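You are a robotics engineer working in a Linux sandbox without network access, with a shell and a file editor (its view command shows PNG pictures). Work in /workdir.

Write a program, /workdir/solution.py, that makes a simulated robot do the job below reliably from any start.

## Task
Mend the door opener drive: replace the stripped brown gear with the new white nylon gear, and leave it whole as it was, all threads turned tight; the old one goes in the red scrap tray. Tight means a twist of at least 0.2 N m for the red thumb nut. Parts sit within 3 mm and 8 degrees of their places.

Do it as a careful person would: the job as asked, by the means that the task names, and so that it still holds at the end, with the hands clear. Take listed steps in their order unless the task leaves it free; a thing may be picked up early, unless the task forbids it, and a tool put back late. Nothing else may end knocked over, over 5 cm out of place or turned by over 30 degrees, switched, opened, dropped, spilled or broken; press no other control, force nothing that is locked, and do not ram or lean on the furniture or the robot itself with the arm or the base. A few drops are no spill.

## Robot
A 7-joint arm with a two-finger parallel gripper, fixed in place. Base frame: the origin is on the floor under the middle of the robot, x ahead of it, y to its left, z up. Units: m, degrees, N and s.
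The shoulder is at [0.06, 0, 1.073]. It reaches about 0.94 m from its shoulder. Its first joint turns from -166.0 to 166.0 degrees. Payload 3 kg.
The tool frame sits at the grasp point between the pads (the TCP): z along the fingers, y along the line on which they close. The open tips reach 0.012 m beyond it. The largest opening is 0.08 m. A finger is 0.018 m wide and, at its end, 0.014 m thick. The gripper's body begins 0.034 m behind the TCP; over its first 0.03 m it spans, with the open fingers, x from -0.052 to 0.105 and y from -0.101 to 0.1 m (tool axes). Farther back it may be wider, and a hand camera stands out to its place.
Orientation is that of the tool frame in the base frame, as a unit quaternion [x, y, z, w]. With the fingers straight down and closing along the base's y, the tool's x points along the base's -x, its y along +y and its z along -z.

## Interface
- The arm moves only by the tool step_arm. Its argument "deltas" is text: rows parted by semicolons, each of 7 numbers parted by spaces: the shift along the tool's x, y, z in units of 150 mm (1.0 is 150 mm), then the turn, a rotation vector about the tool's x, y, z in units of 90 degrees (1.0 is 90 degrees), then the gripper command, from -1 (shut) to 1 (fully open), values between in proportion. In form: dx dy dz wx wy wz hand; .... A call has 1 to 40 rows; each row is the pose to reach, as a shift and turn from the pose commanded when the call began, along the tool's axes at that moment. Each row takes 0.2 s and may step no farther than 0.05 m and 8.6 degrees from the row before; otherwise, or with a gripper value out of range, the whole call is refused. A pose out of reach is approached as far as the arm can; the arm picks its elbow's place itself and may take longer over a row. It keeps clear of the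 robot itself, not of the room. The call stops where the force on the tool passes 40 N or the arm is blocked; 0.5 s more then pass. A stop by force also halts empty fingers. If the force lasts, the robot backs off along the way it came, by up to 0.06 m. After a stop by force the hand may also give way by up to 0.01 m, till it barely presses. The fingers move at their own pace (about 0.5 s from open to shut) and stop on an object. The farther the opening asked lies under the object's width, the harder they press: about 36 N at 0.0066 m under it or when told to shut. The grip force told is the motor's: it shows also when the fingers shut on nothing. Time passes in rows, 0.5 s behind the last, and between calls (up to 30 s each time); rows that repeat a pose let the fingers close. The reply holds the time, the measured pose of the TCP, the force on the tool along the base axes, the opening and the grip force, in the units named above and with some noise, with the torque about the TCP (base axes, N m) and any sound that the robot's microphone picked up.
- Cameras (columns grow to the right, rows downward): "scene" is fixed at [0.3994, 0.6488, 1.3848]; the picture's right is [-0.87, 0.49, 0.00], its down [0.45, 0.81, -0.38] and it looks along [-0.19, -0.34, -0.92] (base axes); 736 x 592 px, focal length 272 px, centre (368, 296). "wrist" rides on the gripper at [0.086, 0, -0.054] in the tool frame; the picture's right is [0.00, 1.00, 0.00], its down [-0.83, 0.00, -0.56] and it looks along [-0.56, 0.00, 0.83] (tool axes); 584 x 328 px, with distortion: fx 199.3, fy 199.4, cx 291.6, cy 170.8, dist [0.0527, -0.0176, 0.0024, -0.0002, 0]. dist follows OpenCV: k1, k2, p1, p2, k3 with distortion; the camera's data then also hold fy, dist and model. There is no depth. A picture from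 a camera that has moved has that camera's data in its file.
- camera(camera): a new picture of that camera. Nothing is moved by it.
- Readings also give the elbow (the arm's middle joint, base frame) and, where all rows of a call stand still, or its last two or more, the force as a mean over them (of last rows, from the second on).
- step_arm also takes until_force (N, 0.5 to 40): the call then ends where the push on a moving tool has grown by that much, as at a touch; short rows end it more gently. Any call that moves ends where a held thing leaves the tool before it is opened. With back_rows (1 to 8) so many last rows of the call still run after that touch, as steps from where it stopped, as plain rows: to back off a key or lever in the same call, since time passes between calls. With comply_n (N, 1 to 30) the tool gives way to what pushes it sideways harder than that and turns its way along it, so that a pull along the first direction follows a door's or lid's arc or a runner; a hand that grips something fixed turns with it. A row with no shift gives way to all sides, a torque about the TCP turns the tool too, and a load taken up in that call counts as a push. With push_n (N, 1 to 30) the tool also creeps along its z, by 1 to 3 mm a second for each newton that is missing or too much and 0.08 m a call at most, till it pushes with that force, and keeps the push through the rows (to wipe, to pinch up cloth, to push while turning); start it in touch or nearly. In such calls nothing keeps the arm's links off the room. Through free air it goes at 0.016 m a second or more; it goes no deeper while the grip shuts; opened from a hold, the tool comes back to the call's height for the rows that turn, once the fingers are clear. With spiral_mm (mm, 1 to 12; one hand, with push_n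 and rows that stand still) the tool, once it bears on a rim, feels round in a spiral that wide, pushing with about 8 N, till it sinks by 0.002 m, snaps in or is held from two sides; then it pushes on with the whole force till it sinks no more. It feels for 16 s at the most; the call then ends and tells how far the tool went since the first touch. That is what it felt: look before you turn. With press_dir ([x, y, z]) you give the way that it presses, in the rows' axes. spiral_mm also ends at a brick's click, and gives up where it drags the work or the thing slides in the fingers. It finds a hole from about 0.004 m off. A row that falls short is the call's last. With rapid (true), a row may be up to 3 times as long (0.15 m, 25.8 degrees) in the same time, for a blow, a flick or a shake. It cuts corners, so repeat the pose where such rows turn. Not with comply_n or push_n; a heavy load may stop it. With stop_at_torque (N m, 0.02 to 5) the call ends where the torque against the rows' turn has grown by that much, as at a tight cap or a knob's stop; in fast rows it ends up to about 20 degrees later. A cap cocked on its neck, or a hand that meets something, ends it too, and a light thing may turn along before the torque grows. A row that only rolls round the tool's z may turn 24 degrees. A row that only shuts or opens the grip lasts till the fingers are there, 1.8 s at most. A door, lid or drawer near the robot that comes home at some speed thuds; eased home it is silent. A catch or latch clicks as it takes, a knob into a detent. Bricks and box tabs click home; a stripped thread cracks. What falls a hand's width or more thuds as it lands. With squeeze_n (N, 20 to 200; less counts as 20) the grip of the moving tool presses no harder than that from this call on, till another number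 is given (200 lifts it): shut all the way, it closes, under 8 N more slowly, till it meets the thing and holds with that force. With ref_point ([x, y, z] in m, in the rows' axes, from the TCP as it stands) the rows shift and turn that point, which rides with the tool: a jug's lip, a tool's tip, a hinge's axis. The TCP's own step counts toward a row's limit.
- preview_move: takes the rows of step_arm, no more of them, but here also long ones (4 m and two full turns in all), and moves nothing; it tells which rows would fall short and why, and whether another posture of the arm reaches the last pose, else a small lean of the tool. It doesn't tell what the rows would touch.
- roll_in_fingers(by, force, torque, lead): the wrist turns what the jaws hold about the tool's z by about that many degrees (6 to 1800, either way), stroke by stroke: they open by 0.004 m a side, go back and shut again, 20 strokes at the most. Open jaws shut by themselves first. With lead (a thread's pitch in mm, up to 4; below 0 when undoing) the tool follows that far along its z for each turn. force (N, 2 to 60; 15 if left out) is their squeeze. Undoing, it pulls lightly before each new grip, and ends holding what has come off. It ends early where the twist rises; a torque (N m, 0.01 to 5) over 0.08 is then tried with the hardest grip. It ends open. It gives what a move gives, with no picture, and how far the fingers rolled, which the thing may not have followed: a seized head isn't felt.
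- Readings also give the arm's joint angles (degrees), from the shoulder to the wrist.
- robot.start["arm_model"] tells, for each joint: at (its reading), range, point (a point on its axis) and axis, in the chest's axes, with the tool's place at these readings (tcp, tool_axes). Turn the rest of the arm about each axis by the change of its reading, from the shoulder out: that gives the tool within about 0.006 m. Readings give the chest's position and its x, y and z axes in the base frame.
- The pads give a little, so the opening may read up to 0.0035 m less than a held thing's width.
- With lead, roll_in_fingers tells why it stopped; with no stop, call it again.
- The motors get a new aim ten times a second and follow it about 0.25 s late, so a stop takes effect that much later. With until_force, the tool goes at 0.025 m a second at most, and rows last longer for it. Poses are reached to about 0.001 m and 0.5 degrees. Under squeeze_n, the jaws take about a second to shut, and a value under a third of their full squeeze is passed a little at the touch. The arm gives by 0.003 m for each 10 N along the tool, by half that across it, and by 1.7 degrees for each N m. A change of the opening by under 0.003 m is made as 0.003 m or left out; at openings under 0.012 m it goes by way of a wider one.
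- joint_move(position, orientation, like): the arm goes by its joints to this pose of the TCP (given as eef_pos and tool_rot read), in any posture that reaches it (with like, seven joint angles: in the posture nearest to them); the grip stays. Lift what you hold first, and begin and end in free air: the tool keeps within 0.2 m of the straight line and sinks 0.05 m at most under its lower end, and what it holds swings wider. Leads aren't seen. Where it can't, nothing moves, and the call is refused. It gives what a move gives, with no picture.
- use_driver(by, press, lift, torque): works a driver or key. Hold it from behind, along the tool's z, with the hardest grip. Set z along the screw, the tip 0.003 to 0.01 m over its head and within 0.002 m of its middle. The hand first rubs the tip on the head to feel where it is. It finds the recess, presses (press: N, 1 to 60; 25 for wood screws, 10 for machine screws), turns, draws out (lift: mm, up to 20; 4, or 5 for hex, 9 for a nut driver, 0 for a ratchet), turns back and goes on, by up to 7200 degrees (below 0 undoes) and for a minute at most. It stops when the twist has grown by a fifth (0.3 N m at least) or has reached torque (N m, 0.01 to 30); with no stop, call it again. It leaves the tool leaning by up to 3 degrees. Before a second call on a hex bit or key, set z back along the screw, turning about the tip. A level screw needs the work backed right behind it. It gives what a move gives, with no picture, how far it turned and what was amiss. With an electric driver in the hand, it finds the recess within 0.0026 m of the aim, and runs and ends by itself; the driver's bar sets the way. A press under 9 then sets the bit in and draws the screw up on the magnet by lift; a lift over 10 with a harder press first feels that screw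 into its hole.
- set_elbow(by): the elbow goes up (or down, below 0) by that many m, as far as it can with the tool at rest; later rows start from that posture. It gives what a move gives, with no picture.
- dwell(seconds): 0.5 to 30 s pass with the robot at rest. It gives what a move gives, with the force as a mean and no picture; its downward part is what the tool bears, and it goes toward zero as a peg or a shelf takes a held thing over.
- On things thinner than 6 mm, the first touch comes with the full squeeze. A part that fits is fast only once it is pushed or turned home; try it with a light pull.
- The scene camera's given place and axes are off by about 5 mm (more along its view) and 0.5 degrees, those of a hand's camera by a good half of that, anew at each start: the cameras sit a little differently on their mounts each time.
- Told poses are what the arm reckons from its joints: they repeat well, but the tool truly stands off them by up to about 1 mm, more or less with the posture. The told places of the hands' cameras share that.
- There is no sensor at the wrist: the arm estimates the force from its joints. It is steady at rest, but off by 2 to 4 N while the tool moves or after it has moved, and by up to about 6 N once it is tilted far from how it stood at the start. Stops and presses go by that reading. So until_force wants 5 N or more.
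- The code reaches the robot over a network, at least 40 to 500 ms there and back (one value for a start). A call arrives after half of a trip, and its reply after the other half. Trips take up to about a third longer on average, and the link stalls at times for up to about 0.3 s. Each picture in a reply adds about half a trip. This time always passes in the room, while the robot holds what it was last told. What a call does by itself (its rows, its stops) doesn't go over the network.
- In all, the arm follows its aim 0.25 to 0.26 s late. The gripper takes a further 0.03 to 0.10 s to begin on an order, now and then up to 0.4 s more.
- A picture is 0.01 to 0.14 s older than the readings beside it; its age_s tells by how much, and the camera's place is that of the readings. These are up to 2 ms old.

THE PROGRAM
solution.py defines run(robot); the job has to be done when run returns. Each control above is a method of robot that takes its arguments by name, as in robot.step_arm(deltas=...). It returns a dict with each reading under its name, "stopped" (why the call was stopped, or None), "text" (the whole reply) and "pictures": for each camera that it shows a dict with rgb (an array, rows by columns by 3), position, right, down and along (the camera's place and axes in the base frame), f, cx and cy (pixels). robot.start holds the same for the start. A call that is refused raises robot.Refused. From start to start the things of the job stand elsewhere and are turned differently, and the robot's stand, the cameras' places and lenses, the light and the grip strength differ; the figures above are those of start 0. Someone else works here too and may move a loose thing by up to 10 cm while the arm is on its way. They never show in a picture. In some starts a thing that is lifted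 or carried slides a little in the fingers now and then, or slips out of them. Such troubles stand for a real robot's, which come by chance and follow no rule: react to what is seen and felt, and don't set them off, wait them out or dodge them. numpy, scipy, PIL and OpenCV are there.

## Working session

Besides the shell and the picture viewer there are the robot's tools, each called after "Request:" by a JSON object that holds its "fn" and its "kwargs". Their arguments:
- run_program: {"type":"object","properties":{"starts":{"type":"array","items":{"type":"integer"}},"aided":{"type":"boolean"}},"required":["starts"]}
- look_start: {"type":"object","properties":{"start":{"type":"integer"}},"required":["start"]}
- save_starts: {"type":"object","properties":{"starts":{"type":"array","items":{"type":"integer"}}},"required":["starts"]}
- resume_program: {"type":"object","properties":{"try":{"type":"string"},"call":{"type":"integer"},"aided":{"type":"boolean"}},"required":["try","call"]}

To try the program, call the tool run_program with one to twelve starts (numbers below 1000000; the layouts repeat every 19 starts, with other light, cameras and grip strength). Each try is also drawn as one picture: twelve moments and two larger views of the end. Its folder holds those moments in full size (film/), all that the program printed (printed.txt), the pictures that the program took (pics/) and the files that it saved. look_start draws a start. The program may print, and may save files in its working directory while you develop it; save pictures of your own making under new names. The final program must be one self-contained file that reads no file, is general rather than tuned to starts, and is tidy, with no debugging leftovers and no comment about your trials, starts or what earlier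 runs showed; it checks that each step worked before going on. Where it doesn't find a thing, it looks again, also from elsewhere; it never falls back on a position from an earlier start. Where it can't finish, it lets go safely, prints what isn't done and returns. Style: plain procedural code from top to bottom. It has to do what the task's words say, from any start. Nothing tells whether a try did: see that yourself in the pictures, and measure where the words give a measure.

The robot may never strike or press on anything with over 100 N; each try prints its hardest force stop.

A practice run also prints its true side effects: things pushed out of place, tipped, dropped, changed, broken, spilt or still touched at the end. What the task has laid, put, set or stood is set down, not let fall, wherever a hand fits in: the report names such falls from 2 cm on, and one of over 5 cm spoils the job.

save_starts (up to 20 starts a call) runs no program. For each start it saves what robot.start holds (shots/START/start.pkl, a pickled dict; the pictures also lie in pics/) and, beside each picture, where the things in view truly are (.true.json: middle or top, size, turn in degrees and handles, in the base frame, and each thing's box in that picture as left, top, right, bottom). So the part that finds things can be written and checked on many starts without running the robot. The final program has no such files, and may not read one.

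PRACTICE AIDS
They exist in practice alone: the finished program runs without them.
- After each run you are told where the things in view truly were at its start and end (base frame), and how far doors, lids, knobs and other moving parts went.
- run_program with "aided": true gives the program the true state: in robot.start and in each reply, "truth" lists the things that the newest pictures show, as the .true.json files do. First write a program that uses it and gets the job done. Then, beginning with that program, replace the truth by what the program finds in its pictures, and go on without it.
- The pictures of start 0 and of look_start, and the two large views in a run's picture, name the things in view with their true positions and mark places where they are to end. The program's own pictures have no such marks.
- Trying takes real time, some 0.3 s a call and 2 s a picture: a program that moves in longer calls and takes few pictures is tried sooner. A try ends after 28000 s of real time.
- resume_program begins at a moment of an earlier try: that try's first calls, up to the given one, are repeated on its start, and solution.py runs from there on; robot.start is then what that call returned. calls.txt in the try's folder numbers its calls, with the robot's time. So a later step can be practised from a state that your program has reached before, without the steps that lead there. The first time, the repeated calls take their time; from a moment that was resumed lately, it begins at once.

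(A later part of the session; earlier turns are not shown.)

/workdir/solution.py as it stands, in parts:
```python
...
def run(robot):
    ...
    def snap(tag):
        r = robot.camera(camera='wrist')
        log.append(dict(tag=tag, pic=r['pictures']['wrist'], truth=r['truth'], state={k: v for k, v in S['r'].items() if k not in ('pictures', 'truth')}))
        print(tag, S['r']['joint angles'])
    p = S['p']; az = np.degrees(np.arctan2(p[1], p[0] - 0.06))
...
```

Request:
{"fn": "run_program", "kwargs": {"starts": [1,2,3,4,5,6,7,8,9,10,11,12], "aided": true}}

```text
start 1: the program ran to its end; ended at 20 s after 15 calls; force stops 0; side effects: none; picture: runs/011_start1/film.png
truly, at the start (base frame, m): white nylon gear middle [0.787, 0.256, 0.754], turned -5.0 degrees; output gear middle [0.599, 0.374, 0.854], turned -44.0 degrees; gear bridge middle [0.58, 0.392, 0.858], turned -44.0 degrees; red thumb nut middle [0.515, 0.453, 0.873], turned -44.0 degrees; red thumb nut middle [0.644, 0.33, 0.873], turned -44.0 degrees; drive sprocket middle [0.599, 0.374, 0.879], turned -44.0 degrees; stripped brown gear middle [0.571, 0.4, 0.826], turned -44.0 degrees; scrap tray top [0.444, 0.55, 0.744], turned -45.0 degrees
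truly, at the end (base frame, m): white nylon gear middle [0.787, 0.256, 0.754], turned -5.0 degrees; output gear middle [0.599, 0.374, 0.854], turned -44.0 degrees; gear bridge middle [0.58, 0.392, 0.858], turned -44.0 degrees; red thumb nut middle [0.515, 0.453, 0.873], turned -44.0 degrees; red thumb nut middle [0.644, 0.33, 0.873], turned -44.0 degrees; drive sprocket middle [0.599, 0.374, 0.879], turned -44.0 degrees; stripped brown gear middle [0.571, 0.4, 0.826], turned -44.0 degrees; scrap tray top [0.444, 0.55, 0.744], turned -45.0 degrees; door opener drive middle [0.58, 0.392, 0.809], turned -44.0 degrees; leaflet middle [0.736, 0.568, 0.873], turned -49.0 degrees
truly, parts that move: motor pinion turns from 0 (shut) to 360 (open) degrees: 0 at the start, 0 to 0 on the way, 0 at the end
A [3.9, -24.2, 37.5, 131.1, 15.6, 69.2, -13.1]
B [2.7, 20.0, 41.2, 87.2, -13.7, 102.6, -0.7]
C [2.1, 27.4, 40.7, 98.9, -19.9, 61.9, 3.4]
D [4.3, 32.8, 37.1, 102.6, -24.4, 52.5, 5.7]
E [-9.0, 40.6, 51.4, 100.0, -37.0, 57.7, -79.9]
F [16.5, 28.9, 25.7, 103.9, -15.5, 50.8, 73.9]
G [0.5, 53.9, 29.6, 67.2, -25.9, 65.2, -15.4]

start 2: the program ran to its end; ended at 20 s after 15 calls; force stops 0; side effects: none; picture: runs/011_start2/film.png
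truly, at the start (base frame, m): white nylon gear middle [0.61, 0.45, 0.754], turned -168.0 degrees; output gear middle [0.438, 0.538, 0.854], turned -38.0 degrees; gear bridge middle [0.417, 0.554, 0.858], turned -38.0 degrees; red thumb nut middle [0.347, 0.608, 0.873], turned -38.0 degrees; red thumb nut middle [0.488, 0.499, 0.873], turned -38.0 degrees; drive sprocket middle [0.438, 0.538, 0.879], turned -38.0 degrees; stripped brown gear middle [0.408, 0.561, 0.826], turned -38.0 degrees; scrap tray top [0.19, 0.629, 0.744], turned -35.0 degrees; motor pinion middle [0.378, 0.584, 0.819], turned to 0.0 degrees (shut 0.0, open 360.0); door opener drive middle [0.417, 0.554, 0.809], turned -38.0 degrees; red scrap tray middle [0.19, 0.629, 0.755], turned -35.0 degrees
truly, at the end (base frame, m): white nylon gear middle [0.61, 0.45, 0.754], turned -168.0 degrees; output gear middle [0.438, 0.538, 0.854], turned -38.0 degrees; gear bridge middle [0.417, 0.554, 0.858], turned -38.0 degrees; red thumb nut middle [0.347, 0.608, 0.873], turned -38.0 degrees; red thumb nut middle [0.488, 0.499, 0.873], turned -38.0 degrees; drive sprocket middle [0.438, 0.538, 0.879], turned -38.0 degrees; stripped brown gear middle [0.408, 0.561, 0.826], turned -38.0 degrees; scrap tray top [0.19, 0.629, 0.744], turned -35.0 degrees; door opener drive middle [0.417, 0.554, 0.809], turned -38.0 degrees; leaflet middle [0.55, 0.862, 0.873], turned -52.0 degrees
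truly, parts that move: motor pinion turns from 0 (shut) to 360 (open) degrees: 0 at the start, 0 to 0 on the way, 0 at the end
A [77.7, -18.9, -6.5, 131.4, -2.2, 67.6, 1.6]
B [67.9, 17.5, -12.8, 85.8, 5.4, 101.7, 2.8]
C [69.9, 23.8, -14.6, 97.4, 6.6, 60.0, 1.4]
D [68.6, 28.8, -12.8, 101.2, 7.8, 50.8, 0.3]
E [53.1, 27.9, 1.8, 101.8, -1.2, 50.2, -86.6]
F [80.1, 31.0, -23.3, 99.8, 15.4, 52.5, 68.2]
G [51.6, 40.4, -15.6, 86.5, 12.4, 54.9, -19.2]

start 3: the program ran to its end; ended at 25 s after 15 calls; force stops 0; side effects: none; picture: runs/011_start3/film.png
truly, at the start (base frame, m): white nylon gear middle [0.762, 0.305, 0.754], turned -123.0 degrees; output gear middle [0.601, 0.535, 0.854], turned -38.0 degrees; gear bridge middle [0.581, 0.551, 0.858], turned -38.0 degrees; red thumb nut middle [0.511, 0.606, 0.873], turned -38.0 degrees; red thumb nut middle [0.651, 0.496, 0.873], turned -38.0 degrees; drive sprocket middle [0.602, 0.534, 0.879], turned -38.0 degrees; stripped brown gear middle [0.572, 0.558, 0.826], turned -38.0 degrees; scrap tray top [0.404, 0.729, 0.744], turned -19.0 degrees
truly, at the end (base frame, m): white nylon gear middle [0.762, 0.305, 0.754], turned -123.0 degrees; output gear middle [0.601, 0.535, 0.854], turned -38.0 degrees; gear bridge middle [0.581, 0.551, 0.858], turned -38.0 degrees; red thumb nut middle [0.511, 0.606, 0.873], turned -38.0 degrees; red thumb nut middle [0.651, 0.496, 0.873], turned -38.0 degrees; drive sprocket middle [0.602, 0.534, 0.879], turned -38.0 degrees; stripped brown gear middle [0.572, 0.558, 0.826], turned -38.0 degrees; scrap tray top [0.404, 0.729, 0.744], turned -19.0 degrees; door opener drive middle [0.581, 0.551, 0.809], turned -38.0 degrees
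truly, parts that move: motor pinion turns from 0 (shut) to 360 (open) degrees: 0 at the start, 0 to 0 on the way, 0 at the end
A [83.0, -18.9, 5.1, 131.5, 1.9, 67.4, -1.5]
B [51.2, 51.9, -13.5, 29.7, 6.6, 123.6, -9.3]
C [54.3, 44.6, -12.3, 63.3, 8.9, 73.0, -9.0]
D [53.9, 48.1, -11.2, 68.3, 9.1, 64.3, -9.3]
E [40.8, 48.8, 5.5, 66.3, -4.2, 65.5, -96.1]
F [63.2, 49.2, -21.8, 68.8, 18.0, 65.0, 59.0]
G [31.9, 50.3, -12.8, 68.4, 10.9, 62.4, -33.1]

start 4: the program ran to its end; ended at 19 s after 15 calls; force stops 0; side effects: none; picture: runs/011_start4/film.png
truly, at the start (base frame, m): white nylon gear middle [0.558, 0.069, 0.754], turned -125.0 degrees; output gear middle [0.616, 0.279, 0.854], turned -57.0 degrees; gear bridge middle [0.601, 0.3, 0.858], turned -57.0 degrees; red thumb nut middle [0.553, 0.375, 0.873], turned -57.0 degrees; red thumb nut middle [0.65, 0.226, 0.873], turned -57.0 degrees; drive sprocket middle [0.616, 0.278, 0.879], turned -57.0 degrees; stripped brown gear middle [0.595, 0.31, 0.826], turned -57.0 degrees; scrap tray top [0.381, 0.503, 0.744], turned -95.0 degrees; red scrap tray middle [0.381, 0.503, 0.755], turned -95.0 degrees; motor pinion middle [0.574, 0.342, 0.819], turned to 0.0 degrees (shut 0.0, open 360.0)
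truly, at the end (base frame, m): white nylon gear middle [0.558, 0.069, 0.754], turned -125.0 degrees; output gear middle [0.616, 0.279, 0.854], turned -57.0 degrees; gear bridge middle [0.601, 0.3, 0.858], turned -57.0 degrees; red thumb nut middle [0.553, 0.375, 0.873], turned -57.0 degrees; red thumb nut middle [0.65, 0.226, 0.873], turned -57.0 degrees; drive sprocket middle [0.616, 0.278, 0.879], turned -57.0 degrees; stripped brown gear middle [0.595, 0.31, 0.826], turned -57.0 degrees; scrap tray top [0.381, 0.503, 0.744], turned -95.0 degrees; door opener drive middle [0.601, 0.3, 0.809], turned -57.0 degrees; motor pinion middle [0.574, 0.342, 0.819], turned to 0.0 degrees (shut 0.0, open 360.0)
truly, parts that move: motor pinion turns from 0 (shut) to 360 (open) degrees: 0 at the start, 0 to 0 on the way, 0 at the end
A [65.2, -18.9, -1.2, 131.6, -0.5, 67.2, 0.2]
B [45.2, 9.9, -17.8, 96.6, 0.7, 98.9, -5.8]
C [47.3, 17.2, -19.9, 107.5, 6.6, 57.0, -8.4]
D [45.7, 23.1, -17.7, 111.4, 9.6, 46.6, -10.3]
E [30.7, 22.5, -4.7, 110.6, 2.5, 47.0, -98.7]
F [59.2, 24.6, -29.3, 111.6, 15.7, 47.6, 58.9]
G [42.2, 10.0, -33.8, 136.5, 9.2, 35.6, -31.5]

start 5: the program ran to its end; ended at 17 s after 15 calls; force stops 0; side effects: none; picture: runs/011_start5/film.png
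truly, at the start (base frame, m): white nylon gear middle [0.73, 0.398, 0.754], turned -47.0 degrees; output gear middle [0.546, 0.462, 0.854], turned -47.0 degrees; gear bridge middle [0.528, 0.481, 0.858], turned -47.0 degrees; red thumb nut middle [0.468, 0.546, 0.873], turned -47.0 degrees; red thumb nut middle [0.589, 0.415, 0.873], turned -47.0 degrees; drive sprocket middle [0.546, 0.461, 0.879], turned -47.0 degrees; stripped brown gear middle [0.52, 0.489, 0.826], turned -47.0 degrees; scrap tray top [0.396, 0.672, 0.744], turned -78.0 degrees
truly, at the end (base frame, m): white nylon gear middle [0.73, 0.398, 0.754], turned -47.0 degrees; output gear middle [0.546, 0.462, 0.854], turned -47.0 degrees; gear bridge middle [0.528, 0.481, 0.858], turned -47.0 degrees; red thumb nut middle [0.468, 0.546, 0.873], turned -47.0 degrees; red thumb nut middle [0.589, 0.415, 0.873], turned -47.0 degrees; drive sprocket middle [0.546, 0.461, 0.879], turned -47.0 degrees; stripped brown gear middle [0.52, 0.489, 0.826], turned -47.0 degrees; scrap tray top [0.396, 0.672, 0.744], turned -78.0 degrees; door opener drive middle [0.528, 0.481, 0.809], turned -47.0 degrees; leaflet middle [0.788, 0.654, 0.873], turned -54.0 degrees
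truly, parts that move: motor pinion turns from 0 (shut) to 360 (open) degrees: 0 at the start, 0 to 0 on the way, 0 at the end
A [18.8, -18.8, -2.1, 131.3, -0.7, 67.5, 0.7]
B [34.2, 20.4, 14.5, 81.9, -2.9, 103.0, 5.8]
C [34.3, 25.8, 13.6, 94.2, -6.9, 61.0, 6.7]
D [34.5, 30.7, 12.9, 98.1, -7.9, 51.9, 7.9]
E [19.2, 33.3, 27.9, 97.7, -18.7, 53.7, -79.0]
F [46.7, 30.7, 1.9, 97.2, -1.2, 52.2, 76.6]
G [24.3, 50.3, 9.7, 68.0, -8.5, 62.5, -8.2]

start 6: the program ran to its end; ended at 22 s after 15 calls; force stops 0; side effects: none; picture: runs/011_start6/film.png
truly, at the start (base frame, m): white nylon gear middle [0.709, 0.339, 0.754], turned 28.0 degrees; output gear middle [0.6, 0.461, 0.854], turned -52.0 degrees; gear bridge middle [0.584, 0.481, 0.858], turned -52.0 degrees; red thumb nut middle [0.529, 0.551, 0.873], turned -52.0 degrees; red thumb nut middle [0.638, 0.411, 0.873], turned -52.0 degrees; drive sprocket middle [0.6, 0.46, 0.879], turned -52.0 degrees; stripped brown gear middle [0.576, 0.491, 0.826], turned -52.0 degrees; scrap tray top [0.397, 0.655, 0.744], turned -36.0 degrees; motor pinion middle [0.553, 0.521, 0.819], turned to 0.0 degrees (shut 0.0, open 360.0)
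truly, at the end (base frame, m): white nylon gear middle [0.709, 0.339, 0.754], turned 28.0 degrees; output gear middle [0.6, 0.461, 0.854], turned -52.0 degrees; gear bridge middle [0.584, 0.481, 0.858], turned -52.0 degrees; red thumb nut middle [0.529, 0.551, 0.873], turned -52.0 degrees; red thumb nut middle [0.638, 0.411, 0.873], turned -52.0 degrees; drive sprocket middle [0.6, 0.46, 0.879], turned -52.0 degrees; stripped brown gear middle [0.576, 0.491, 0.826], turned -52.0 degrees; scrap tray top [0.397, 0.655, 0.744], turned -36.0 degrees; door opener drive middle [0.584, 0.481, 0.809], turned -52.0 degrees; motor pinion middle [0.553, 0.521, 0.819], turned to 0.0 degrees (shut 0.0, open 360.0); leaflet middle [0.837, 0.635, 0.873], turned -52.0 degrees
truly, parts that move: motor pinion turns from 0 (shut) to 360 (open) degrees: 0 at the start, 0 to 0 on the way, 0 at the end
A [87.5, -20.3, -21.6, 131.3, -7.9, 68.0, 6.4]
B [65.6, 33.6, -35.1, 66.5, 16.9, 110.2, -4.3]
C [68.0, 37.6, -34.4, 81.3, 21.8, 67.9, -7.2]
D [66.8, 41.9, -31.4, 85.2, 23.6, 59.4, -8.2]
E [53.9, 38.2, -17.4, 86.6, 13.1, 57.2, -94.9]
F [77.1, 47.0, -43.2, 83.7, 33.9, 62.8, 59.8]
G [50.9, 48.6, -32.5, 78.2, 27.3, 61.3, -23.8]

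start 7: the program ran to its end; ended at 21 s after 15 calls; force stops 0; side effects: none; picture: runs/011_start7/film.png
truly, at the start (base frame, m): white nylon gear middle [0.603, -0.203, 0.754], turned -90.0 degrees; output gear middle [0.623, 0.07, 0.854], turned -76.0 degrees; gear bridge middle [0.617, 0.095, 0.858], turned -76.0 degrees; red thumb nut middle [0.595, 0.181, 0.873], turned -76.0 degrees; red thumb nut middle [0.639, 0.009, 0.873], turned -76.0 degrees; drive sprocket middle [0.623, 0.069, 0.879], turned -76.0 degrees; stripped brown gear middle [0.614, 0.107, 0.826], turned -76.0 degrees; scrap tray top [0.53, 0.399, 0.744], turned -43.0 degrees; red scrap tray middle [0.53, 0.399, 0.755], turned -43.0 degrees
truly, at the end (base frame, m): white nylon gear middle [0.603, -0.203, 0.754], turned -90.0 degrees; output gear middle [0.623, 0.07, 0.854], turned -76.0 degrees; gear bridge middle [0.617, 0.095, 0.858], turned -76.0 degrees; red thumb nut middle [0.595, 0.181, 0.873], turned -76.0 degrees; red thumb nut middle [0.639, 0.009, 0.873], turned -76.0 degrees; drive sprocket middle [0.623, 0.069, 0.879], turned -76.0 degrees; stripped brown gear middle [0.614, 0.107, 0.826], turned -76.0 degrees; scrap tray top [0.53, 0.399, 0.744], turned -43.0 degrees; door opener drive middle [0.617, 0.095, 0.809], turned -76.0 degrees
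truly, parts that move: motor pinion turns from 0 (shut) to 360 (open) degrees: 0 at the start, 0 to 0 on the way, 0 at the end
A [58.4, -18.8, -4.4, 131.3, -1.5, 67.6, 1.1]
B [37.4, -0.7, -27.7, 109.4, -1.9, 95.8, -3.7]
C [35.4, 8.6, -26.5, 119.7, 4.9, 53.1, -7.9]
D [37.1, 15.8, -27.8, 123.5, 10.9, 42.7, -11.9]
E [21.5, 15.0, -15.0, 122.9, 5.5, 42.7, -101.1]
F [47.7, 17.0, -35.7, 123.5, 14.5, 43.3, 58.6]
G [12.7, 22.7, -34.0, 120.1, 18.7, 42.3, -46.9]

start 8: the program ran to its end; ended at 25 s after 15 calls; force stops 0; side effects: none; picture: runs/011_start8/film.png
truly, at the start (base frame, m): white nylon gear middle [0.625, 0.223, 0.754], turned 63.0 degrees; output gear middle [0.66, 0.411, 0.854], turned -53.0 degrees; gear bridge middle [0.644, 0.432, 0.858], turned -53.0 degrees; red thumb nut middle [0.591, 0.503, 0.873], turned -53.0 degrees; red thumb nut middle [0.697, 0.361, 0.873], turned -53.0 degrees; drive sprocket middle [0.66, 0.411, 0.879], turned -53.0 degrees; stripped brown gear middle [0.637, 0.442, 0.826], turned -53.0 degrees; scrap tray top [0.48, 0.656, 0.744], turned -57.0 degrees; motor pinion middle [0.614, 0.472, 0.819], turned to 0.0 degrees (shut 0.0, open 360.0); door opener drive middle [0.644, 0.432, 0.809], turned -53.0 degrees
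truly, at the end (base frame, m): white nylon gear middle [0.625, 0.223, 0.754], turned 63.0 degrees; output gear middle [0.66, 0.411, 0.854], turned -53.0 degrees; gear bridge middle [0.644, 0.432, 0.858], turned -53.0 degrees; red thumb nut middle [0.591, 0.503, 0.873], turned -53.0 degrees; red thumb nut middle [0.697, 0.361, 0.873], turned -53.0 degrees; drive sprocket middle [0.66, 0.411, 0.879], turned -53.0 degrees; stripped brown gear middle [0.637, 0.442, 0.826], turned -53.0 degrees; scrap tray top [0.48, 0.656, 0.744], turned -57.0 degrees; door opener drive middle [0.644, 0.432, 0.809], turned -53.0 degrees; motor pinion middle [0.614, 0.472, 0.819], turned to 0.0 degrees (shut 0.0, open 360.0); leaflet middle [0.784, 0.621, 0.873], turned -42.0 degrees
truly, parts that move: motor pinion turns from 0 (shut) to 360 (open) degrees: 0 at the start, 0 to 0 on the way, 0 at the end
A [49.8, -18.9, -4.6, 131.5, -1.6, 67.3, 1.1]
B [41.7, 34.0, -8.3, 60.3, 3.5, 110.8, -2.4]
C [43.5, 36.5, -9.8, 76.6, 6.6, 67.9, -4.0]
D [43.5, 40.6, -9.1, 81.0, 6.5, 58.6, -3.8]
E [29.8, 40.6, 5.6, 80.7, -4.0, 58.8, -91.0]
F [54.4, 42.4, -20.8, 80.2, 15.9, 60.5, 63.8]
G [36.4, 23.8, -15.5, 114.0, 9.0, 43.4, -21.6]

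start 9: the program ran to its end; ended at 20 s after 15 calls; force stops 0; side effects: none; picture: runs/011_start9/film.png
truly, at the start (base frame, m): white nylon gear middle [0.588, 0.451, 0.754], turned 124.0 degrees; output gear middle [0.395, 0.494, 0.854], turned -32.0 degrees; gear bridge middle [0.373, 0.508, 0.858], turned -32.0 degrees; red thumb nut middle [0.297, 0.555, 0.873], turned -32.0 degrees; red thumb nut middle [0.448, 0.461, 0.873], turned -32.0 degrees; drive sprocket middle [0.395, 0.494, 0.879], turned -32.0 degrees; stripped brown gear middle [0.362, 0.514, 0.826], turned -32.0 degrees; scrap tray top [0.134, 0.676, 0.744], turned -55.0 degrees; motor pinion middle [0.33, 0.534, 0.819], turned to 0.0 degrees (shut 0.0, open 360.0)
truly, at the end (base frame, m): white nylon gear middle [0.588, 0.451, 0.754], turned 124.0 degrees; output gear middle [0.395, 0.494, 0.854], turned -32.0 degrees; gear bridge middle [0.373, 0.508, 0.858], turned -32.0 degrees; red thumb nut middle [0.297, 0.555, 0.873], turned -32.0 degrees; red thumb nut middle [0.448, 0.461, 0.873], turned -32.0 degrees; drive sprocket middle [0.395, 0.494, 0.879], turned -32.0 degrees; stripped brown gear middle [0.362, 0.514, 0.826], turned -32.0 degrees; scrap tray top [0.134, 0.676, 0.744], turned -55.0 degrees; door opener drive middle [0.373, 0.508, 0.809], turned -32.0 degrees; motor pinion middle [0.33, 0.534, 0.819], turned to 0.0 degrees (shut 0.0, open 360.0); leaflet middle [0.43, 0.804, 0.873], turned -29.0 degrees
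truly, parts that move: motor pinion turns from 0 (shut) to 360 (open) degrees: 0 at the start, 0 to 0 on the way, 0 at the end
A [74.2, -19.3, 13.0, 131.3, 4.7, 67.7, -3.9]
B [57.5, 5.5, 1.2, 101.6, -0.2, 97.6, 0.5]
C [60.8, 12.7, -2.7, 113.2, 1.1, 54.4, -0.3]
D [60.3, 18.7, -2.0, 116.5, 0.8, 44.7, -0.1]
E [46.6, 19.0, 9.2, 116.3, -4.1, 45.2, -90.0]
F [71.3, 19.2, -10.5, 116.2, 4.7, 45.0, 70.4]
G [44.1, 36.3, -4.4, 92.0, 3.1, 51.4, -19.1]

start 10: the program ran to its end; ended at 23 s after 15 calls; force stops 0; side effects: none; picture: runs/011_start10/film.png
truly, at the start (base frame, m): white nylon gear middle [0.698, 0.317, 0.754], turned -163.0 degrees; output gear middle [0.595, 0.458, 0.854], turned -41.0 degrees; gear bridge middle [0.576, 0.475, 0.858], turned -41.0 degrees; red thumb nut middle [0.509, 0.534, 0.873], turned -41.0 degrees; red thumb nut middle [0.643, 0.417, 0.873], turned -41.0 degrees; drive sprocket middle [0.595, 0.458, 0.879], turned -41.0 degrees; stripped brown gear middle [0.567, 0.483, 0.826], turned -41.0 degrees; scrap tray top [0.322, 0.613, 0.744], turned -54.0 degrees; motor pinion middle [0.538, 0.508, 0.819], turned to 0.0 degrees (shut 0.0, open 360.0); door opener drive middle [0.576, 0.475, 0.809], turned -41.0 degrees
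truly, at the end (base frame, m): white nylon gear middle [0.698, 0.317, 0.754], turned -163.0 degrees; output gear middle [0.595, 0.458, 0.854], turned -41.0 degrees; gear bridge middle [0.576, 0.475, 0.858], turned -41.0 degrees; thrust collar middle [0.567, 0.483, 0.846], turned -41.0 degrees; red thumb nut middle [0.509, 0.534, 0.873], turned -41.0 degrees; red thumb nut middle [0.643, 0.417, 0.873], turned -41.0 degrees; drive sprocket middle [0.595, 0.458, 0.879], turned -41.0 degrees; stripped brown gear middle [0.567, 0.483, 0.826], turned -41.0 degrees; scrap tray top [0.322, 0.613, 0.744], turned -54.0 degrees; door opener drive middle [0.576, 0.475, 0.809], turned -41.0 degrees; motor pinion middle [0.538, 0.508, 0.819], turned to 0.0 degrees (shut 0.0, open 360.0); leaflet middle [0.748, 0.746, 0.873], turned -42.0 degrees
truly, parts that move: motor pinion turns from 0 (shut) to 360 (open) degrees: 0 at the start, 0 to 0 on the way, 0 at the end
A [30.4, -18.9, -1.9, 131.6, -0.5, 67.2, 0.4]
B [38.2, 26.9, 6.3, 71.5, -5.2, 106.6, -4.9]
C [36.8, 31.2, 7.3, 84.9, -3.8, 64.6, -4.4]
D [37.0, 35.8, 7.0, 89.1, -4.9, 55.4, -3.6]
E [23.7, 38.0, 20.7, 87.9, -15.3, 56.8, -90.6]
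F [49.1, 35.1, -4.9, 89.9, 3.4, 55.1, 64.6]
G [24.8, 39.4, 1.9, 86.6, -1.6, 53.7, -21.6]

start 11: the program ran to its end; ended at 23 s after 15 calls; force stops 0; side effects: none; picture: runs/011_start11/film.png
truly, at the start (base frame, m): white nylon gear middle [0.641, 0.442, 0.754], turned 159.0 degrees; output gear middle [0.467, 0.539, 0.854], turned -39.0 degrees; gear bridge middle [0.447, 0.555, 0.858], turned -39.0 degrees; red thumb nut middle [0.377, 0.61, 0.873], turned -39.0 degrees; red thumb nut middle [0.516, 0.499, 0.873], turned -39.0 degrees; drive sprocket middle [0.467, 0.538, 0.879], turned -39.0 degrees; stripped brown gear middle [0.437, 0.562, 0.826], turned -39.0 degrees; scrap tray top [0.226, 0.689, 0.744], turned -28.0 degrees
truly, at the end (base frame, m): white nylon gear middle [0.641, 0.442, 0.754], turned 159.0 degrees; output gear middle [0.467, 0.539, 0.854], turned -39.0 degrees; gear bridge middle [0.447, 0.555, 0.858], turned -39.0 degrees; red thumb nut middle [0.377, 0.61, 0.873], turned -39.0 degrees; red thumb nut middle [0.516, 0.499, 0.873], turned -39.0 degrees; drive sprocket middle [0.467, 0.538, 0.879], turned -39.0 degrees; stripped brown gear middle [0.437, 0.562, 0.826], turned -39.0 degrees; scrap tray top [0.226, 0.689, 0.744], turned -28.0 degrees; door opener drive middle [0.447, 0.555, 0.809], turned -39.0 degrees; motor pinion middle [0.407, 0.586, 0.819], turned to 0.0 degrees (shut 0.0, open 360.0); leaflet middle [0.598, 0.845, 0.873], turned -43.0 degrees
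truly, parts that move: motor pinion turns from 0 (shut) to 360 (open) degrees: 0 at the start, 0 to 0 on the way, 0 at the end
A [33.5, -18.8, -1.7, 131.5, -0.6, 67.4, 0.4]
B [45.5, 21.4, 12.1, 80.1, -1.6, 103.6, 6.7]
C [45.4, 26.6, 11.5, 92.5, -5.8, 61.8, 7.5]
D [47.7, 31.6, 8.7, 96.0, -5.7, 52.8, 7.5]
E [31.6, 33.2, 24.4, 96.9, -16.1, 53.1, -78.9]
F [58.5, 31.6, -1.0, 95.7, 0.4, 52.8, 76.4]
G [33.5, 42.8, 5.0, 80.5, -4.5, 56.7, -11.3]

start 12: the program ran to its end; ended at 20 s after 15 calls; force stops 0; side effects: none; picture: runs/011_start12/film.png
truly, at the start (base frame, m): white nylon gear middle [0.791, 0.202, 0.754], turned -112.0 degrees; output gear middle [0.685, 0.345, 0.854], turned -52.0 degrees; gear bridge middle [0.669, 0.366, 0.858], turned -52.0 degrees; red thumb nut middle [0.614, 0.436, 0.873], turned -52.0 degrees; red thumb nut middle [0.724, 0.296, 0.873], turned -52.0 degrees; drive sprocket middle [0.685, 0.345, 0.879], turned -52.0 degrees; stripped brown gear middle [0.662, 0.375, 0.826], turned -52.0 degrees; scrap tray top [0.572, 0.588, 0.744], turned -86.0 degrees
truly, at the end (base frame, m): white nylon gear middle [0.791, 0.202, 0.754], turned -112.0 degrees; output gear middle [0.685, 0.345, 0.854], turned -52.0 degrees; gear bridge middle [0.669, 0.366, 0.858], turned -52.0 degrees; red thumb nut middle [0.614, 0.436, 0.873], turned -52.0 degrees; red thumb nut middle [0.724, 0.296, 0.873], turned -52.0 degrees; drive sprocket middle [0.685, 0.345, 0.879], turned -52.0 degrees; stripped brown gear middle [0.662, 0.375, 0.826], turned -52.0 degrees; scrap tray top [0.572, 0.588, 0.744], turned -86.0 degrees; door opener drive middle [0.669, 0.366, 0.809], turned -52.0 degrees; motor pinion middle [0.638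, 0.405, 0.819], turned to 0.0 degrees (shut 0.0, open 360.0); leaflet middle [0.909, 0.595, 0.873], turned -52.0 degrees
truly, parts that move: motor pinion turns from 0 (shut) to 360 (open) degrees: 0 at the start, 0 to 0 on the way, 0 at the end
A [17.6, -18.8, -0.9, 131.4, -0.3, 67.5, 0.2]
B [26.1, 29.4, 6.9, 67.6, -5.7, 107.9, -5.5]
C [25.1, 32.9, 7.8, 82.2, -4.8, 65.3, -4.5]
D [25.2, 37.5, 7.4, 86.0, -5.6, 56.9, -4.0]
E [11.1, 40.4, 22.7, 84.4, -16.9, 58.6, -90.4]
F [36.1, 36.7, -3.5, 87.3, 3.1, 56.1, 63.9]
G [11.9, 49.3, 5.2, 69.3, -4.6, 61.5, -20.6]
```

```bash
cd /workdir; ls -lt --time-style=full-iso runs/*/log.pkl runs/*/*/log.pkl 2>/dev/null
```

```text
-rw-r--r-- 1 agent agent 4044659 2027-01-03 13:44:13.320667784 +0000 runs/011_start6/log.pkl
-rw-r--r-- 1 agent agent 4044511 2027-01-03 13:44:12.229770459 +0000 runs/011_start8/log.pkl
-rw-r--r-- 1 agent agent 4043837 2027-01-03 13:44:09.623430563 +0000 runs/011_start7/log.pkl
-rw-r--r-- 1 agent agent 4043863 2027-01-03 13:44:08.743867504 +0000 runs/011_start5/log.pkl
-rw-r--r-- 1 agent agent 4044936 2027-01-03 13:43:55.648257690 +0000 runs/011_start10/log.pkl
-rw-r--r-- 1 agent agent 4044663 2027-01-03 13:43:52.268821764 +0000 runs/011_start4/log.pkl
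-rw-r--r-- 1 agent agent 4044904 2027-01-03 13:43:51.691429706 +0000 runs/011_start9/log.pkl
-rw-r--r-- 1 agent agent 4044650 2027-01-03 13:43:50.703429659 +0000 runs/011_start12/log.pkl
-rw-r--r-- 1 agent agent 4043709 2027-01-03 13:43:36.920500244 +0000 runs/011_start3/log.pkl
-rw-r--r-- 1 agent agent 4044487 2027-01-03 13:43:34.084418098 +0000 runs/011_start11/log.pkl
-rw-r--r-- 1 agent agent 4044435 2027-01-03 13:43:32.183428773 +0000 runs/011_start2/log.pkl
-rw-r--r-- 1 agent agent 4044568 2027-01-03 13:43:31.711428751 +0000 runs/011_start1/log.pkl
```

```bash
cd /workdir; sed -i "s/        print(tag, S\['r'\]\['joint angles'\])//" solution.py; cp solution.py dev/collect.py; python3 - <<'EOF'
import pickle, cv2, numpy as np
rows=[]
for s in (1,3,4,7,8,12):
    L=pickle.load(open(f'runs/011_start{s}/log.pkl','rb'))
    rows.append(np.hstack([L[i]['pic']['rgb'][:,:,::-1] for i in (0,1,4)]))
cv2.imwrite('pics/a.png',cv2.resize(np.vstack(rows),None,fx=0.85,fy=0.85,interpolation=cv2.INTER_AREA))
EOF
```

```text
(no output)
```

Request:
{"fn": "run_program", "kwargs": {"starts": [13,14,15,16,17,18,19], "aided": true}}

```text
start 13: the program ran to its end; ended at 18 s after 15 calls; force stops 0; side effects: none; picture: runs/012_start13/film.png
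truly, at the start (base frame, m): white nylon gear middle [0.906, 0.138, 0.754], turned -31.0 degrees; output gear middle [0.667, 0.292, 0.854], turned -56.0 degrees; gear bridge middle [0.652, 0.313, 0.858], turned -56.0 degrees; red thumb nut middle [0.602, 0.387, 0.873], turned -56.0 degrees; red thumb nut middle [0.702, 0.24, 0.873], turned -56.0 degrees; drive sprocket middle [0.667, 0.291, 0.879], turned -56.0 degrees; stripped brown gear middle [0.645, 0.323, 0.826], turned -56.0 degrees; scrap tray top [0.515, 0.551, 0.744], turned -54.0 degrees; motor pinion middle [0.624, 0.354, 0.819], turned to 0.0 degrees (shut 0.0, open 360.0); door opener drive middle [0.652, 0.313, 0.809], turned -56.0 degrees
truly, at the end (base frame, m): white nylon gear middle [0.906, 0.138, 0.754], turned -31.0 degrees; output gear middle [0.667, 0.292, 0.854], turned -56.0 degrees; gear bridge middle [0.652, 0.313, 0.858], turned -56.0 degrees; red thumb nut middle [0.702, 0.24, 0.873], turned -56.0 degrees; drive sprocket middle [0.667, 0.291, 0.879], turned -56.0 degrees; stripped brown gear middle [0.645, 0.323, 0.826], turned -56.0 degrees; scrap tray top [0.515, 0.551, 0.744], turned -54.0 degrees; door opener drive middle [0.652, 0.313, 0.809], turned -56.0 degrees; motor pinion middle [0.624, 0.354, 0.819], turned to 0.0 degrees (shut 0.0, open 360.0); leaflet middle [0.813, 0.473, 0.873], turned -48.0 degrees
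truly, parts that move: motor pinion turns from 0 (shut) to 360 (open) degrees: 0 at the start, 0 to 0 on the way, 0 at the end

start 14: the program ran to its end; ended at 22 s after 15 calls; force stops 0; side effects: none; picture: runs/012_start14/film.png
truly, at the start (base frame, m): white nylon gear middle [0.562, 0.217, 0.754], turned -42.0 degrees; output gear middle [0.479, 0.431, 0.854], turned -45.0 degrees; gear bridge middle [0.46, 0.45, 0.858], turned -45.0 degrees; red thumb nut middle [0.398, 0.513, 0.873], turned -45.0 degrees; red thumb nut middle [0.523, 0.387, 0.873], turned -45.0 degrees; drive sprocket middle [0.479, 0.431, 0.879], turned -45.0 degrees; stripped brown gear middle [0.452, 0.458, 0.826], turned -45.0 degrees; scrap tray top [0.207, 0.552, 0.744], turned -36.0 degrees; motor pinion middle [0.425, 0.485, 0.819], turned to 0.0 degrees (shut 0.0, open 360.0); door opener drive middle [0.46, 0.45, 0.809], turned -45.0 degrees; red scrap tray middle [0.207, 0.552, 0.755], turned -36.0 degrees
truly, at the end (base frame, m): white nylon gear middle [0.562, 0.217, 0.754], turned -42.0 degrees; output gear middle [0.479, 0.431, 0.854], turned -45.0 degrees; gear bridge middle [0.46, 0.45, 0.858], turned -45.0 degrees; thrust collar middle [0.452, 0.458, 0.846], turned -45.0 degrees; red thumb nut middle [0.398, 0.513, 0.873], turned -45.0 degrees; red thumb nut middle [0.523, 0.387, 0.873], turned -45.0 degrees; drive sprocket middle [0.479, 0.431, 0.879], turned -45.0 degrees; stripped brown gear middle [0.452, 0.458, 0.826], turned -45.0 degrees; scrap tray top [0.207, 0.552, 0.744], turned -36.0 degrees; door opener drive middle [0.46, 0.45, 0.809], turned -45.0 degrees; motor pinion middle [0.425, 0.485, 0.819], turned to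 0.0 degrees (shut 0.0, open 360.0); leaflet middle [0.686, 0.641, 0.873], turned -40.0 degrees
truly, parts that move: motor pinion turns from 0 (shut) to 360 (open) degrees: 0 at the start, 0 to 0 on the way, 0 at the end

start 15: the program ran to its end; ended at 19 s after 15 calls; force stops 0; side effects: none; picture: runs/012_start15/film.png
truly, at the start (base frame, m): white nylon gear middle [0.667, 0.42, 0.754], turned 5.0 degrees; output gear middle [0.473, 0.52, 0.854], turned -33.0 degrees; gear bridge middle [0.452, 0.534, 0.858], turned -33.0 degrees; red thumb nut middle [0.377, 0.582, 0.873], turned -33.0 degrees; red thumb nut middle [0.526, 0.486, 0.873], turned -33.0 degrees; drive sprocket middle [0.474, 0.52, 0.879], turned -33.0 degrees; stripped brown gear middle [0.441, 0.54, 0.826], turned -33.0 degrees; scrap tray top [0.26, 0.675, 0.744], turned -21.0 degrees; motor pinion middle [0.41, 0.561, 0.819], turned to 0.0 degrees (shut 0.0, open 360.0); door opener drive middle [0.452, 0.534, 0.809], turned -33.0 degrees
truly, at the end (base frame, m): white nylon gear middle [0.667, 0.42, 0.754], turned 5.0 degrees; output gear middle [0.473, 0.52, 0.854], turned -33.0 degrees; gear bridge middle [0.452, 0.534, 0.858], turned -33.0 degrees; red thumb nut middle [0.377, 0.582, 0.873], turned -33.0 degrees; red thumb nut middle [0.526, 0.486, 0.873], turned -33.0 degrees; drive sprocket middle [0.474, 0.52, 0.879], turned -33.0 degrees; stripped brown gear middle [0.441, 0.54, 0.826], turned -33.0 degrees; scrap tray top [0.26, 0.675, 0.744], turned -21.0 degrees; door opener drive middle [0.452, 0.534, 0.809], turned -33.0 degrees; leaflet middle [0.618, 0.745, 0.873], turned -47.0 degrees
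truly, parts that move: motor pinion turns from 0 (shut) to 360 (open) degrees: 0 at the start, 0 to 0 on the way, 0 at the end

start 16: the program ran to its end; ended at 19 s after 15 calls; force stops 0; side effects: none; picture: runs/012_start16/film.png
truly, at the start (base frame, m): white nylon gear middle [0.883, 0.266, 0.754], turned 113.0 degrees; output gear middle [0.651, 0.334, 0.854], turned -59.0 degrees; gear bridge middle [0.638, 0.356, 0.858], turned -59.0 degrees; red thumb nut middle [0.592, 0.432, 0.873], turned -59.0 degrees; red thumb nut middle [0.684, 0.28, 0.873], turned -59.0 degrees; drive sprocket middle [0.651, 0.334, 0.879], turned -59.0 degrees; stripped brown gear middle [0.631, 0.366, 0.826], turned -59.0 degrees; scrap tray top [0.461, 0.533, 0.744], turned -81.0 degrees; motor pinion middle [0.612, 0.399, 0.819], turned to 0.0 degrees (shut 0.0, open 360.0)
truly, at the end (base frame, m): white nylon gear middle [0.883, 0.266, 0.754], turned 113.0 degrees; output gear middle [0.651, 0.334, 0.854], turned -59.0 degrees; gear bridge middle [0.638, 0.356, 0.858], turned -59.0 degrees; red thumb nut middle [0.592, 0.432, 0.873], turned -59.0 degrees; red thumb nut middle [0.684, 0.28, 0.873], turned -59.0 degrees; drive sprocket middle [0.651, 0.334, 0.879], turned -59.0 degrees; stripped brown gear middle [0.631, 0.366, 0.826], turned -59.0 degrees; scrap tray top [0.461, 0.533, 0.744], turned -81.0 degrees; door opener drive middle [0.638, 0.356, 0.809], turned -59.0 degrees; leaflet middle [0.779, 0.563, 0.873], turned -72.0 degrees
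truly, parts that move: motor pinion turns from 0 (shut) to 360 (open) degrees: 0 at the start, 0 to 0 on the way, 0 at the end

start 17: the program ran to its end; ended at 27 s after 15 calls; force stops 0; side effects: none; picture: runs/012_start17/film.png
truly, at the start (base frame, m): white nylon gear middle [0.731, 0.337, 0.754], turned 149.0 degrees; output gear middle [0.55, 0.554, 0.854], turned -35.0 degrees; gear bridge middle [0.528, 0.569, 0.858], turned -35.0 degrees; red thumb nut middle [0.455, 0.62, 0.873], turned -35.0 degrees; red thumb nut middle [0.602, 0.519, 0.873], turned -35.0 degrees; drive sprocket middle [0.55, 0.554, 0.879], turned -35.0 degrees; stripped brown gear middle [0.519, 0.576, 0.826], turned -35.0 degrees; scrap tray top [0.298, 0.783, 0.744], turned -39.0 degrees; motor pinion middle [0.487, 0.598, 0.819], turned to 0.0 degrees (shut 0.0, open 360.0); door opener drive middle [0.528, 0.569, 0.809], turned -35.0 degrees
truly, at the end (base frame, m): white nylon gear middle [0.731, 0.337, 0.754], turned 149.0 degrees; output gear middle [0.55, 0.554, 0.854], turned -35.0 degrees; gear bridge middle [0.528, 0.569, 0.858], turned -35.0 degrees; red thumb nut middle [0.455, 0.62, 0.873], turned -35.0 degrees; red thumb nut middle [0.602, 0.519, 0.873], turned -35.0 degrees; drive sprocket middle [0.55, 0.554, 0.879], turned -35.0 degrees; stripped brown gear middle [0.519, 0.576, 0.826], turned -35.0 degrees; scrap tray top [0.298, 0.783, 0.744], turned -39.0 degrees; door opener drive middle [0.528, 0.569, 0.809], turned -35.0 degrees; motor pinion middle [0.487, 0.598, 0.819], turned to 0.0 degrees (shut 0.0, open 360.0); leaflet middle [0.709, 0.724, 0.873], turned -27.0 degrees
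truly, parts that move: motor pinion turns from 0 (shut) to 360 (open) degrees: 0 at the start, 0 to 0 on the way, 0 at the end

start 18: the program ran to its end; ended at 20 s after 15 calls; force stops 0; side effects: none; picture: runs/012_start18/film.png
truly, at the start (base frame, m): white nylon gear middle [0.565, 0.283, 0.754], turned 121.0 degrees; output gear middle [0.595, 0.48, 0.854], turned -47.0 degrees; gear bridge middle [0.577, 0.498, 0.858], turned -47.0 degrees; red thumb nut middle [0.516, 0.563, 0.873], turned -47.0 degrees; red thumb nut middle [0.638, 0.434, 0.873], turned -47.0 degrees; drive sprocket middle [0.595, 0.479, 0.879], turned -47.0 degrees; stripped brown gear middle [0.569, 0.507, 0.826], turned -47.0 degrees; scrap tray top [0.492, 0.743, 0.744], turned -40.0 degrees
truly, at the end (base frame, m): white nylon gear middle [0.565, 0.283, 0.754], turned 121.0 degrees; output gear middle [0.595, 0.48, 0.854], turned -47.0 degrees; gear bridge middle [0.577, 0.498, 0.858], turned -47.0 degrees; red thumb nut middle [0.516, 0.563, 0.873], turned -47.0 degrees; red thumb nut middle [0.638, 0.434, 0.873], turned -47.0 degrees; drive sprocket middle [0.595, 0.479, 0.879], turned -47.0 degrees; stripped brown gear middle [0.569, 0.507, 0.826], turned -47.0 degrees; scrap tray top [0.492, 0.743, 0.744], turned -40.0 degrees; door opener drive middle [0.577, 0.498, 0.809], turned -47.0 degrees; motor pinion middle [0.543, 0.535, 0.819], turned to 0.0 degrees (shut 0.0, open 360.0)
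truly, parts that move: motor pinion turns from 0 (shut) to 360 (open) degrees: 0 at the start, 0 to 0 on the way, 0 at the end

start 19: the program ran to its end; ended at 19 s after 15 calls; force stops 0; side effects: none; picture: runs/012_start19/film.png
truly, at the start (base frame, m): white nylon gear middle [0.76, 0.534, 0.754], turned -2.0 degrees; output gear middle [0.534, 0.582, 0.854], turned -40.0 degrees; gear bridge middle [0.514, 0.599, 0.858], turned -40.0 degrees; thrust collar middle [0.504, 0.607, 0.846], turned -40.0 degrees; red thumb nut middle [0.445, 0.656, 0.873], turned -40.0 degrees; red thumb nut middle [0.582, 0.542, 0.873], turned -40.0 degrees; drive sprocket middle [0.534, 0.582, 0.879], turned -40.0 degrees; stripped brown gear middle [0.504, 0.607, 0.826], turned -40.0 degrees; scrap tray top [0.287, 0.767, 0.744], turned -76.0 degrees
truly, at the end (base frame, m): white nylon gear middle [0.76, 0.534, 0.754], turned -2.0 degrees; output gear middle [0.534, 0.582, 0.854], turned -40.0 degrees; gear bridge middle [0.514, 0.599, 0.858], turned -40.0 degrees; red thumb nut middle [0.445, 0.656, 0.873], turned -40.0 degrees; red thumb nut middle [0.582, 0.542, 0.873], turned -40.0 degrees; drive sprocket middle [0.534, 0.582, 0.879], turned -40.0 degrees; stripped brown gear middle [0.504, 0.607, 0.826], turned -40.0 degrees; scrap tray top [0.287, 0.767, 0.744], turned -76.0 degrees; door opener drive middle [0.514, 0.599, 0.809], turned -40.0 degrees; motor pinion middle [0.475, 0.631, 0.819], turned to 0.0 degrees (shut 0.0, open 360.0); leaflet middle [0.636, 0.836, 0.873], turned -50.0 degrees
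truly, parts that move: motor pinion turns from 0 (shut) to 360 (open) degrees: 0 at the start, 0 to 0 on the way, 0 at the end
```

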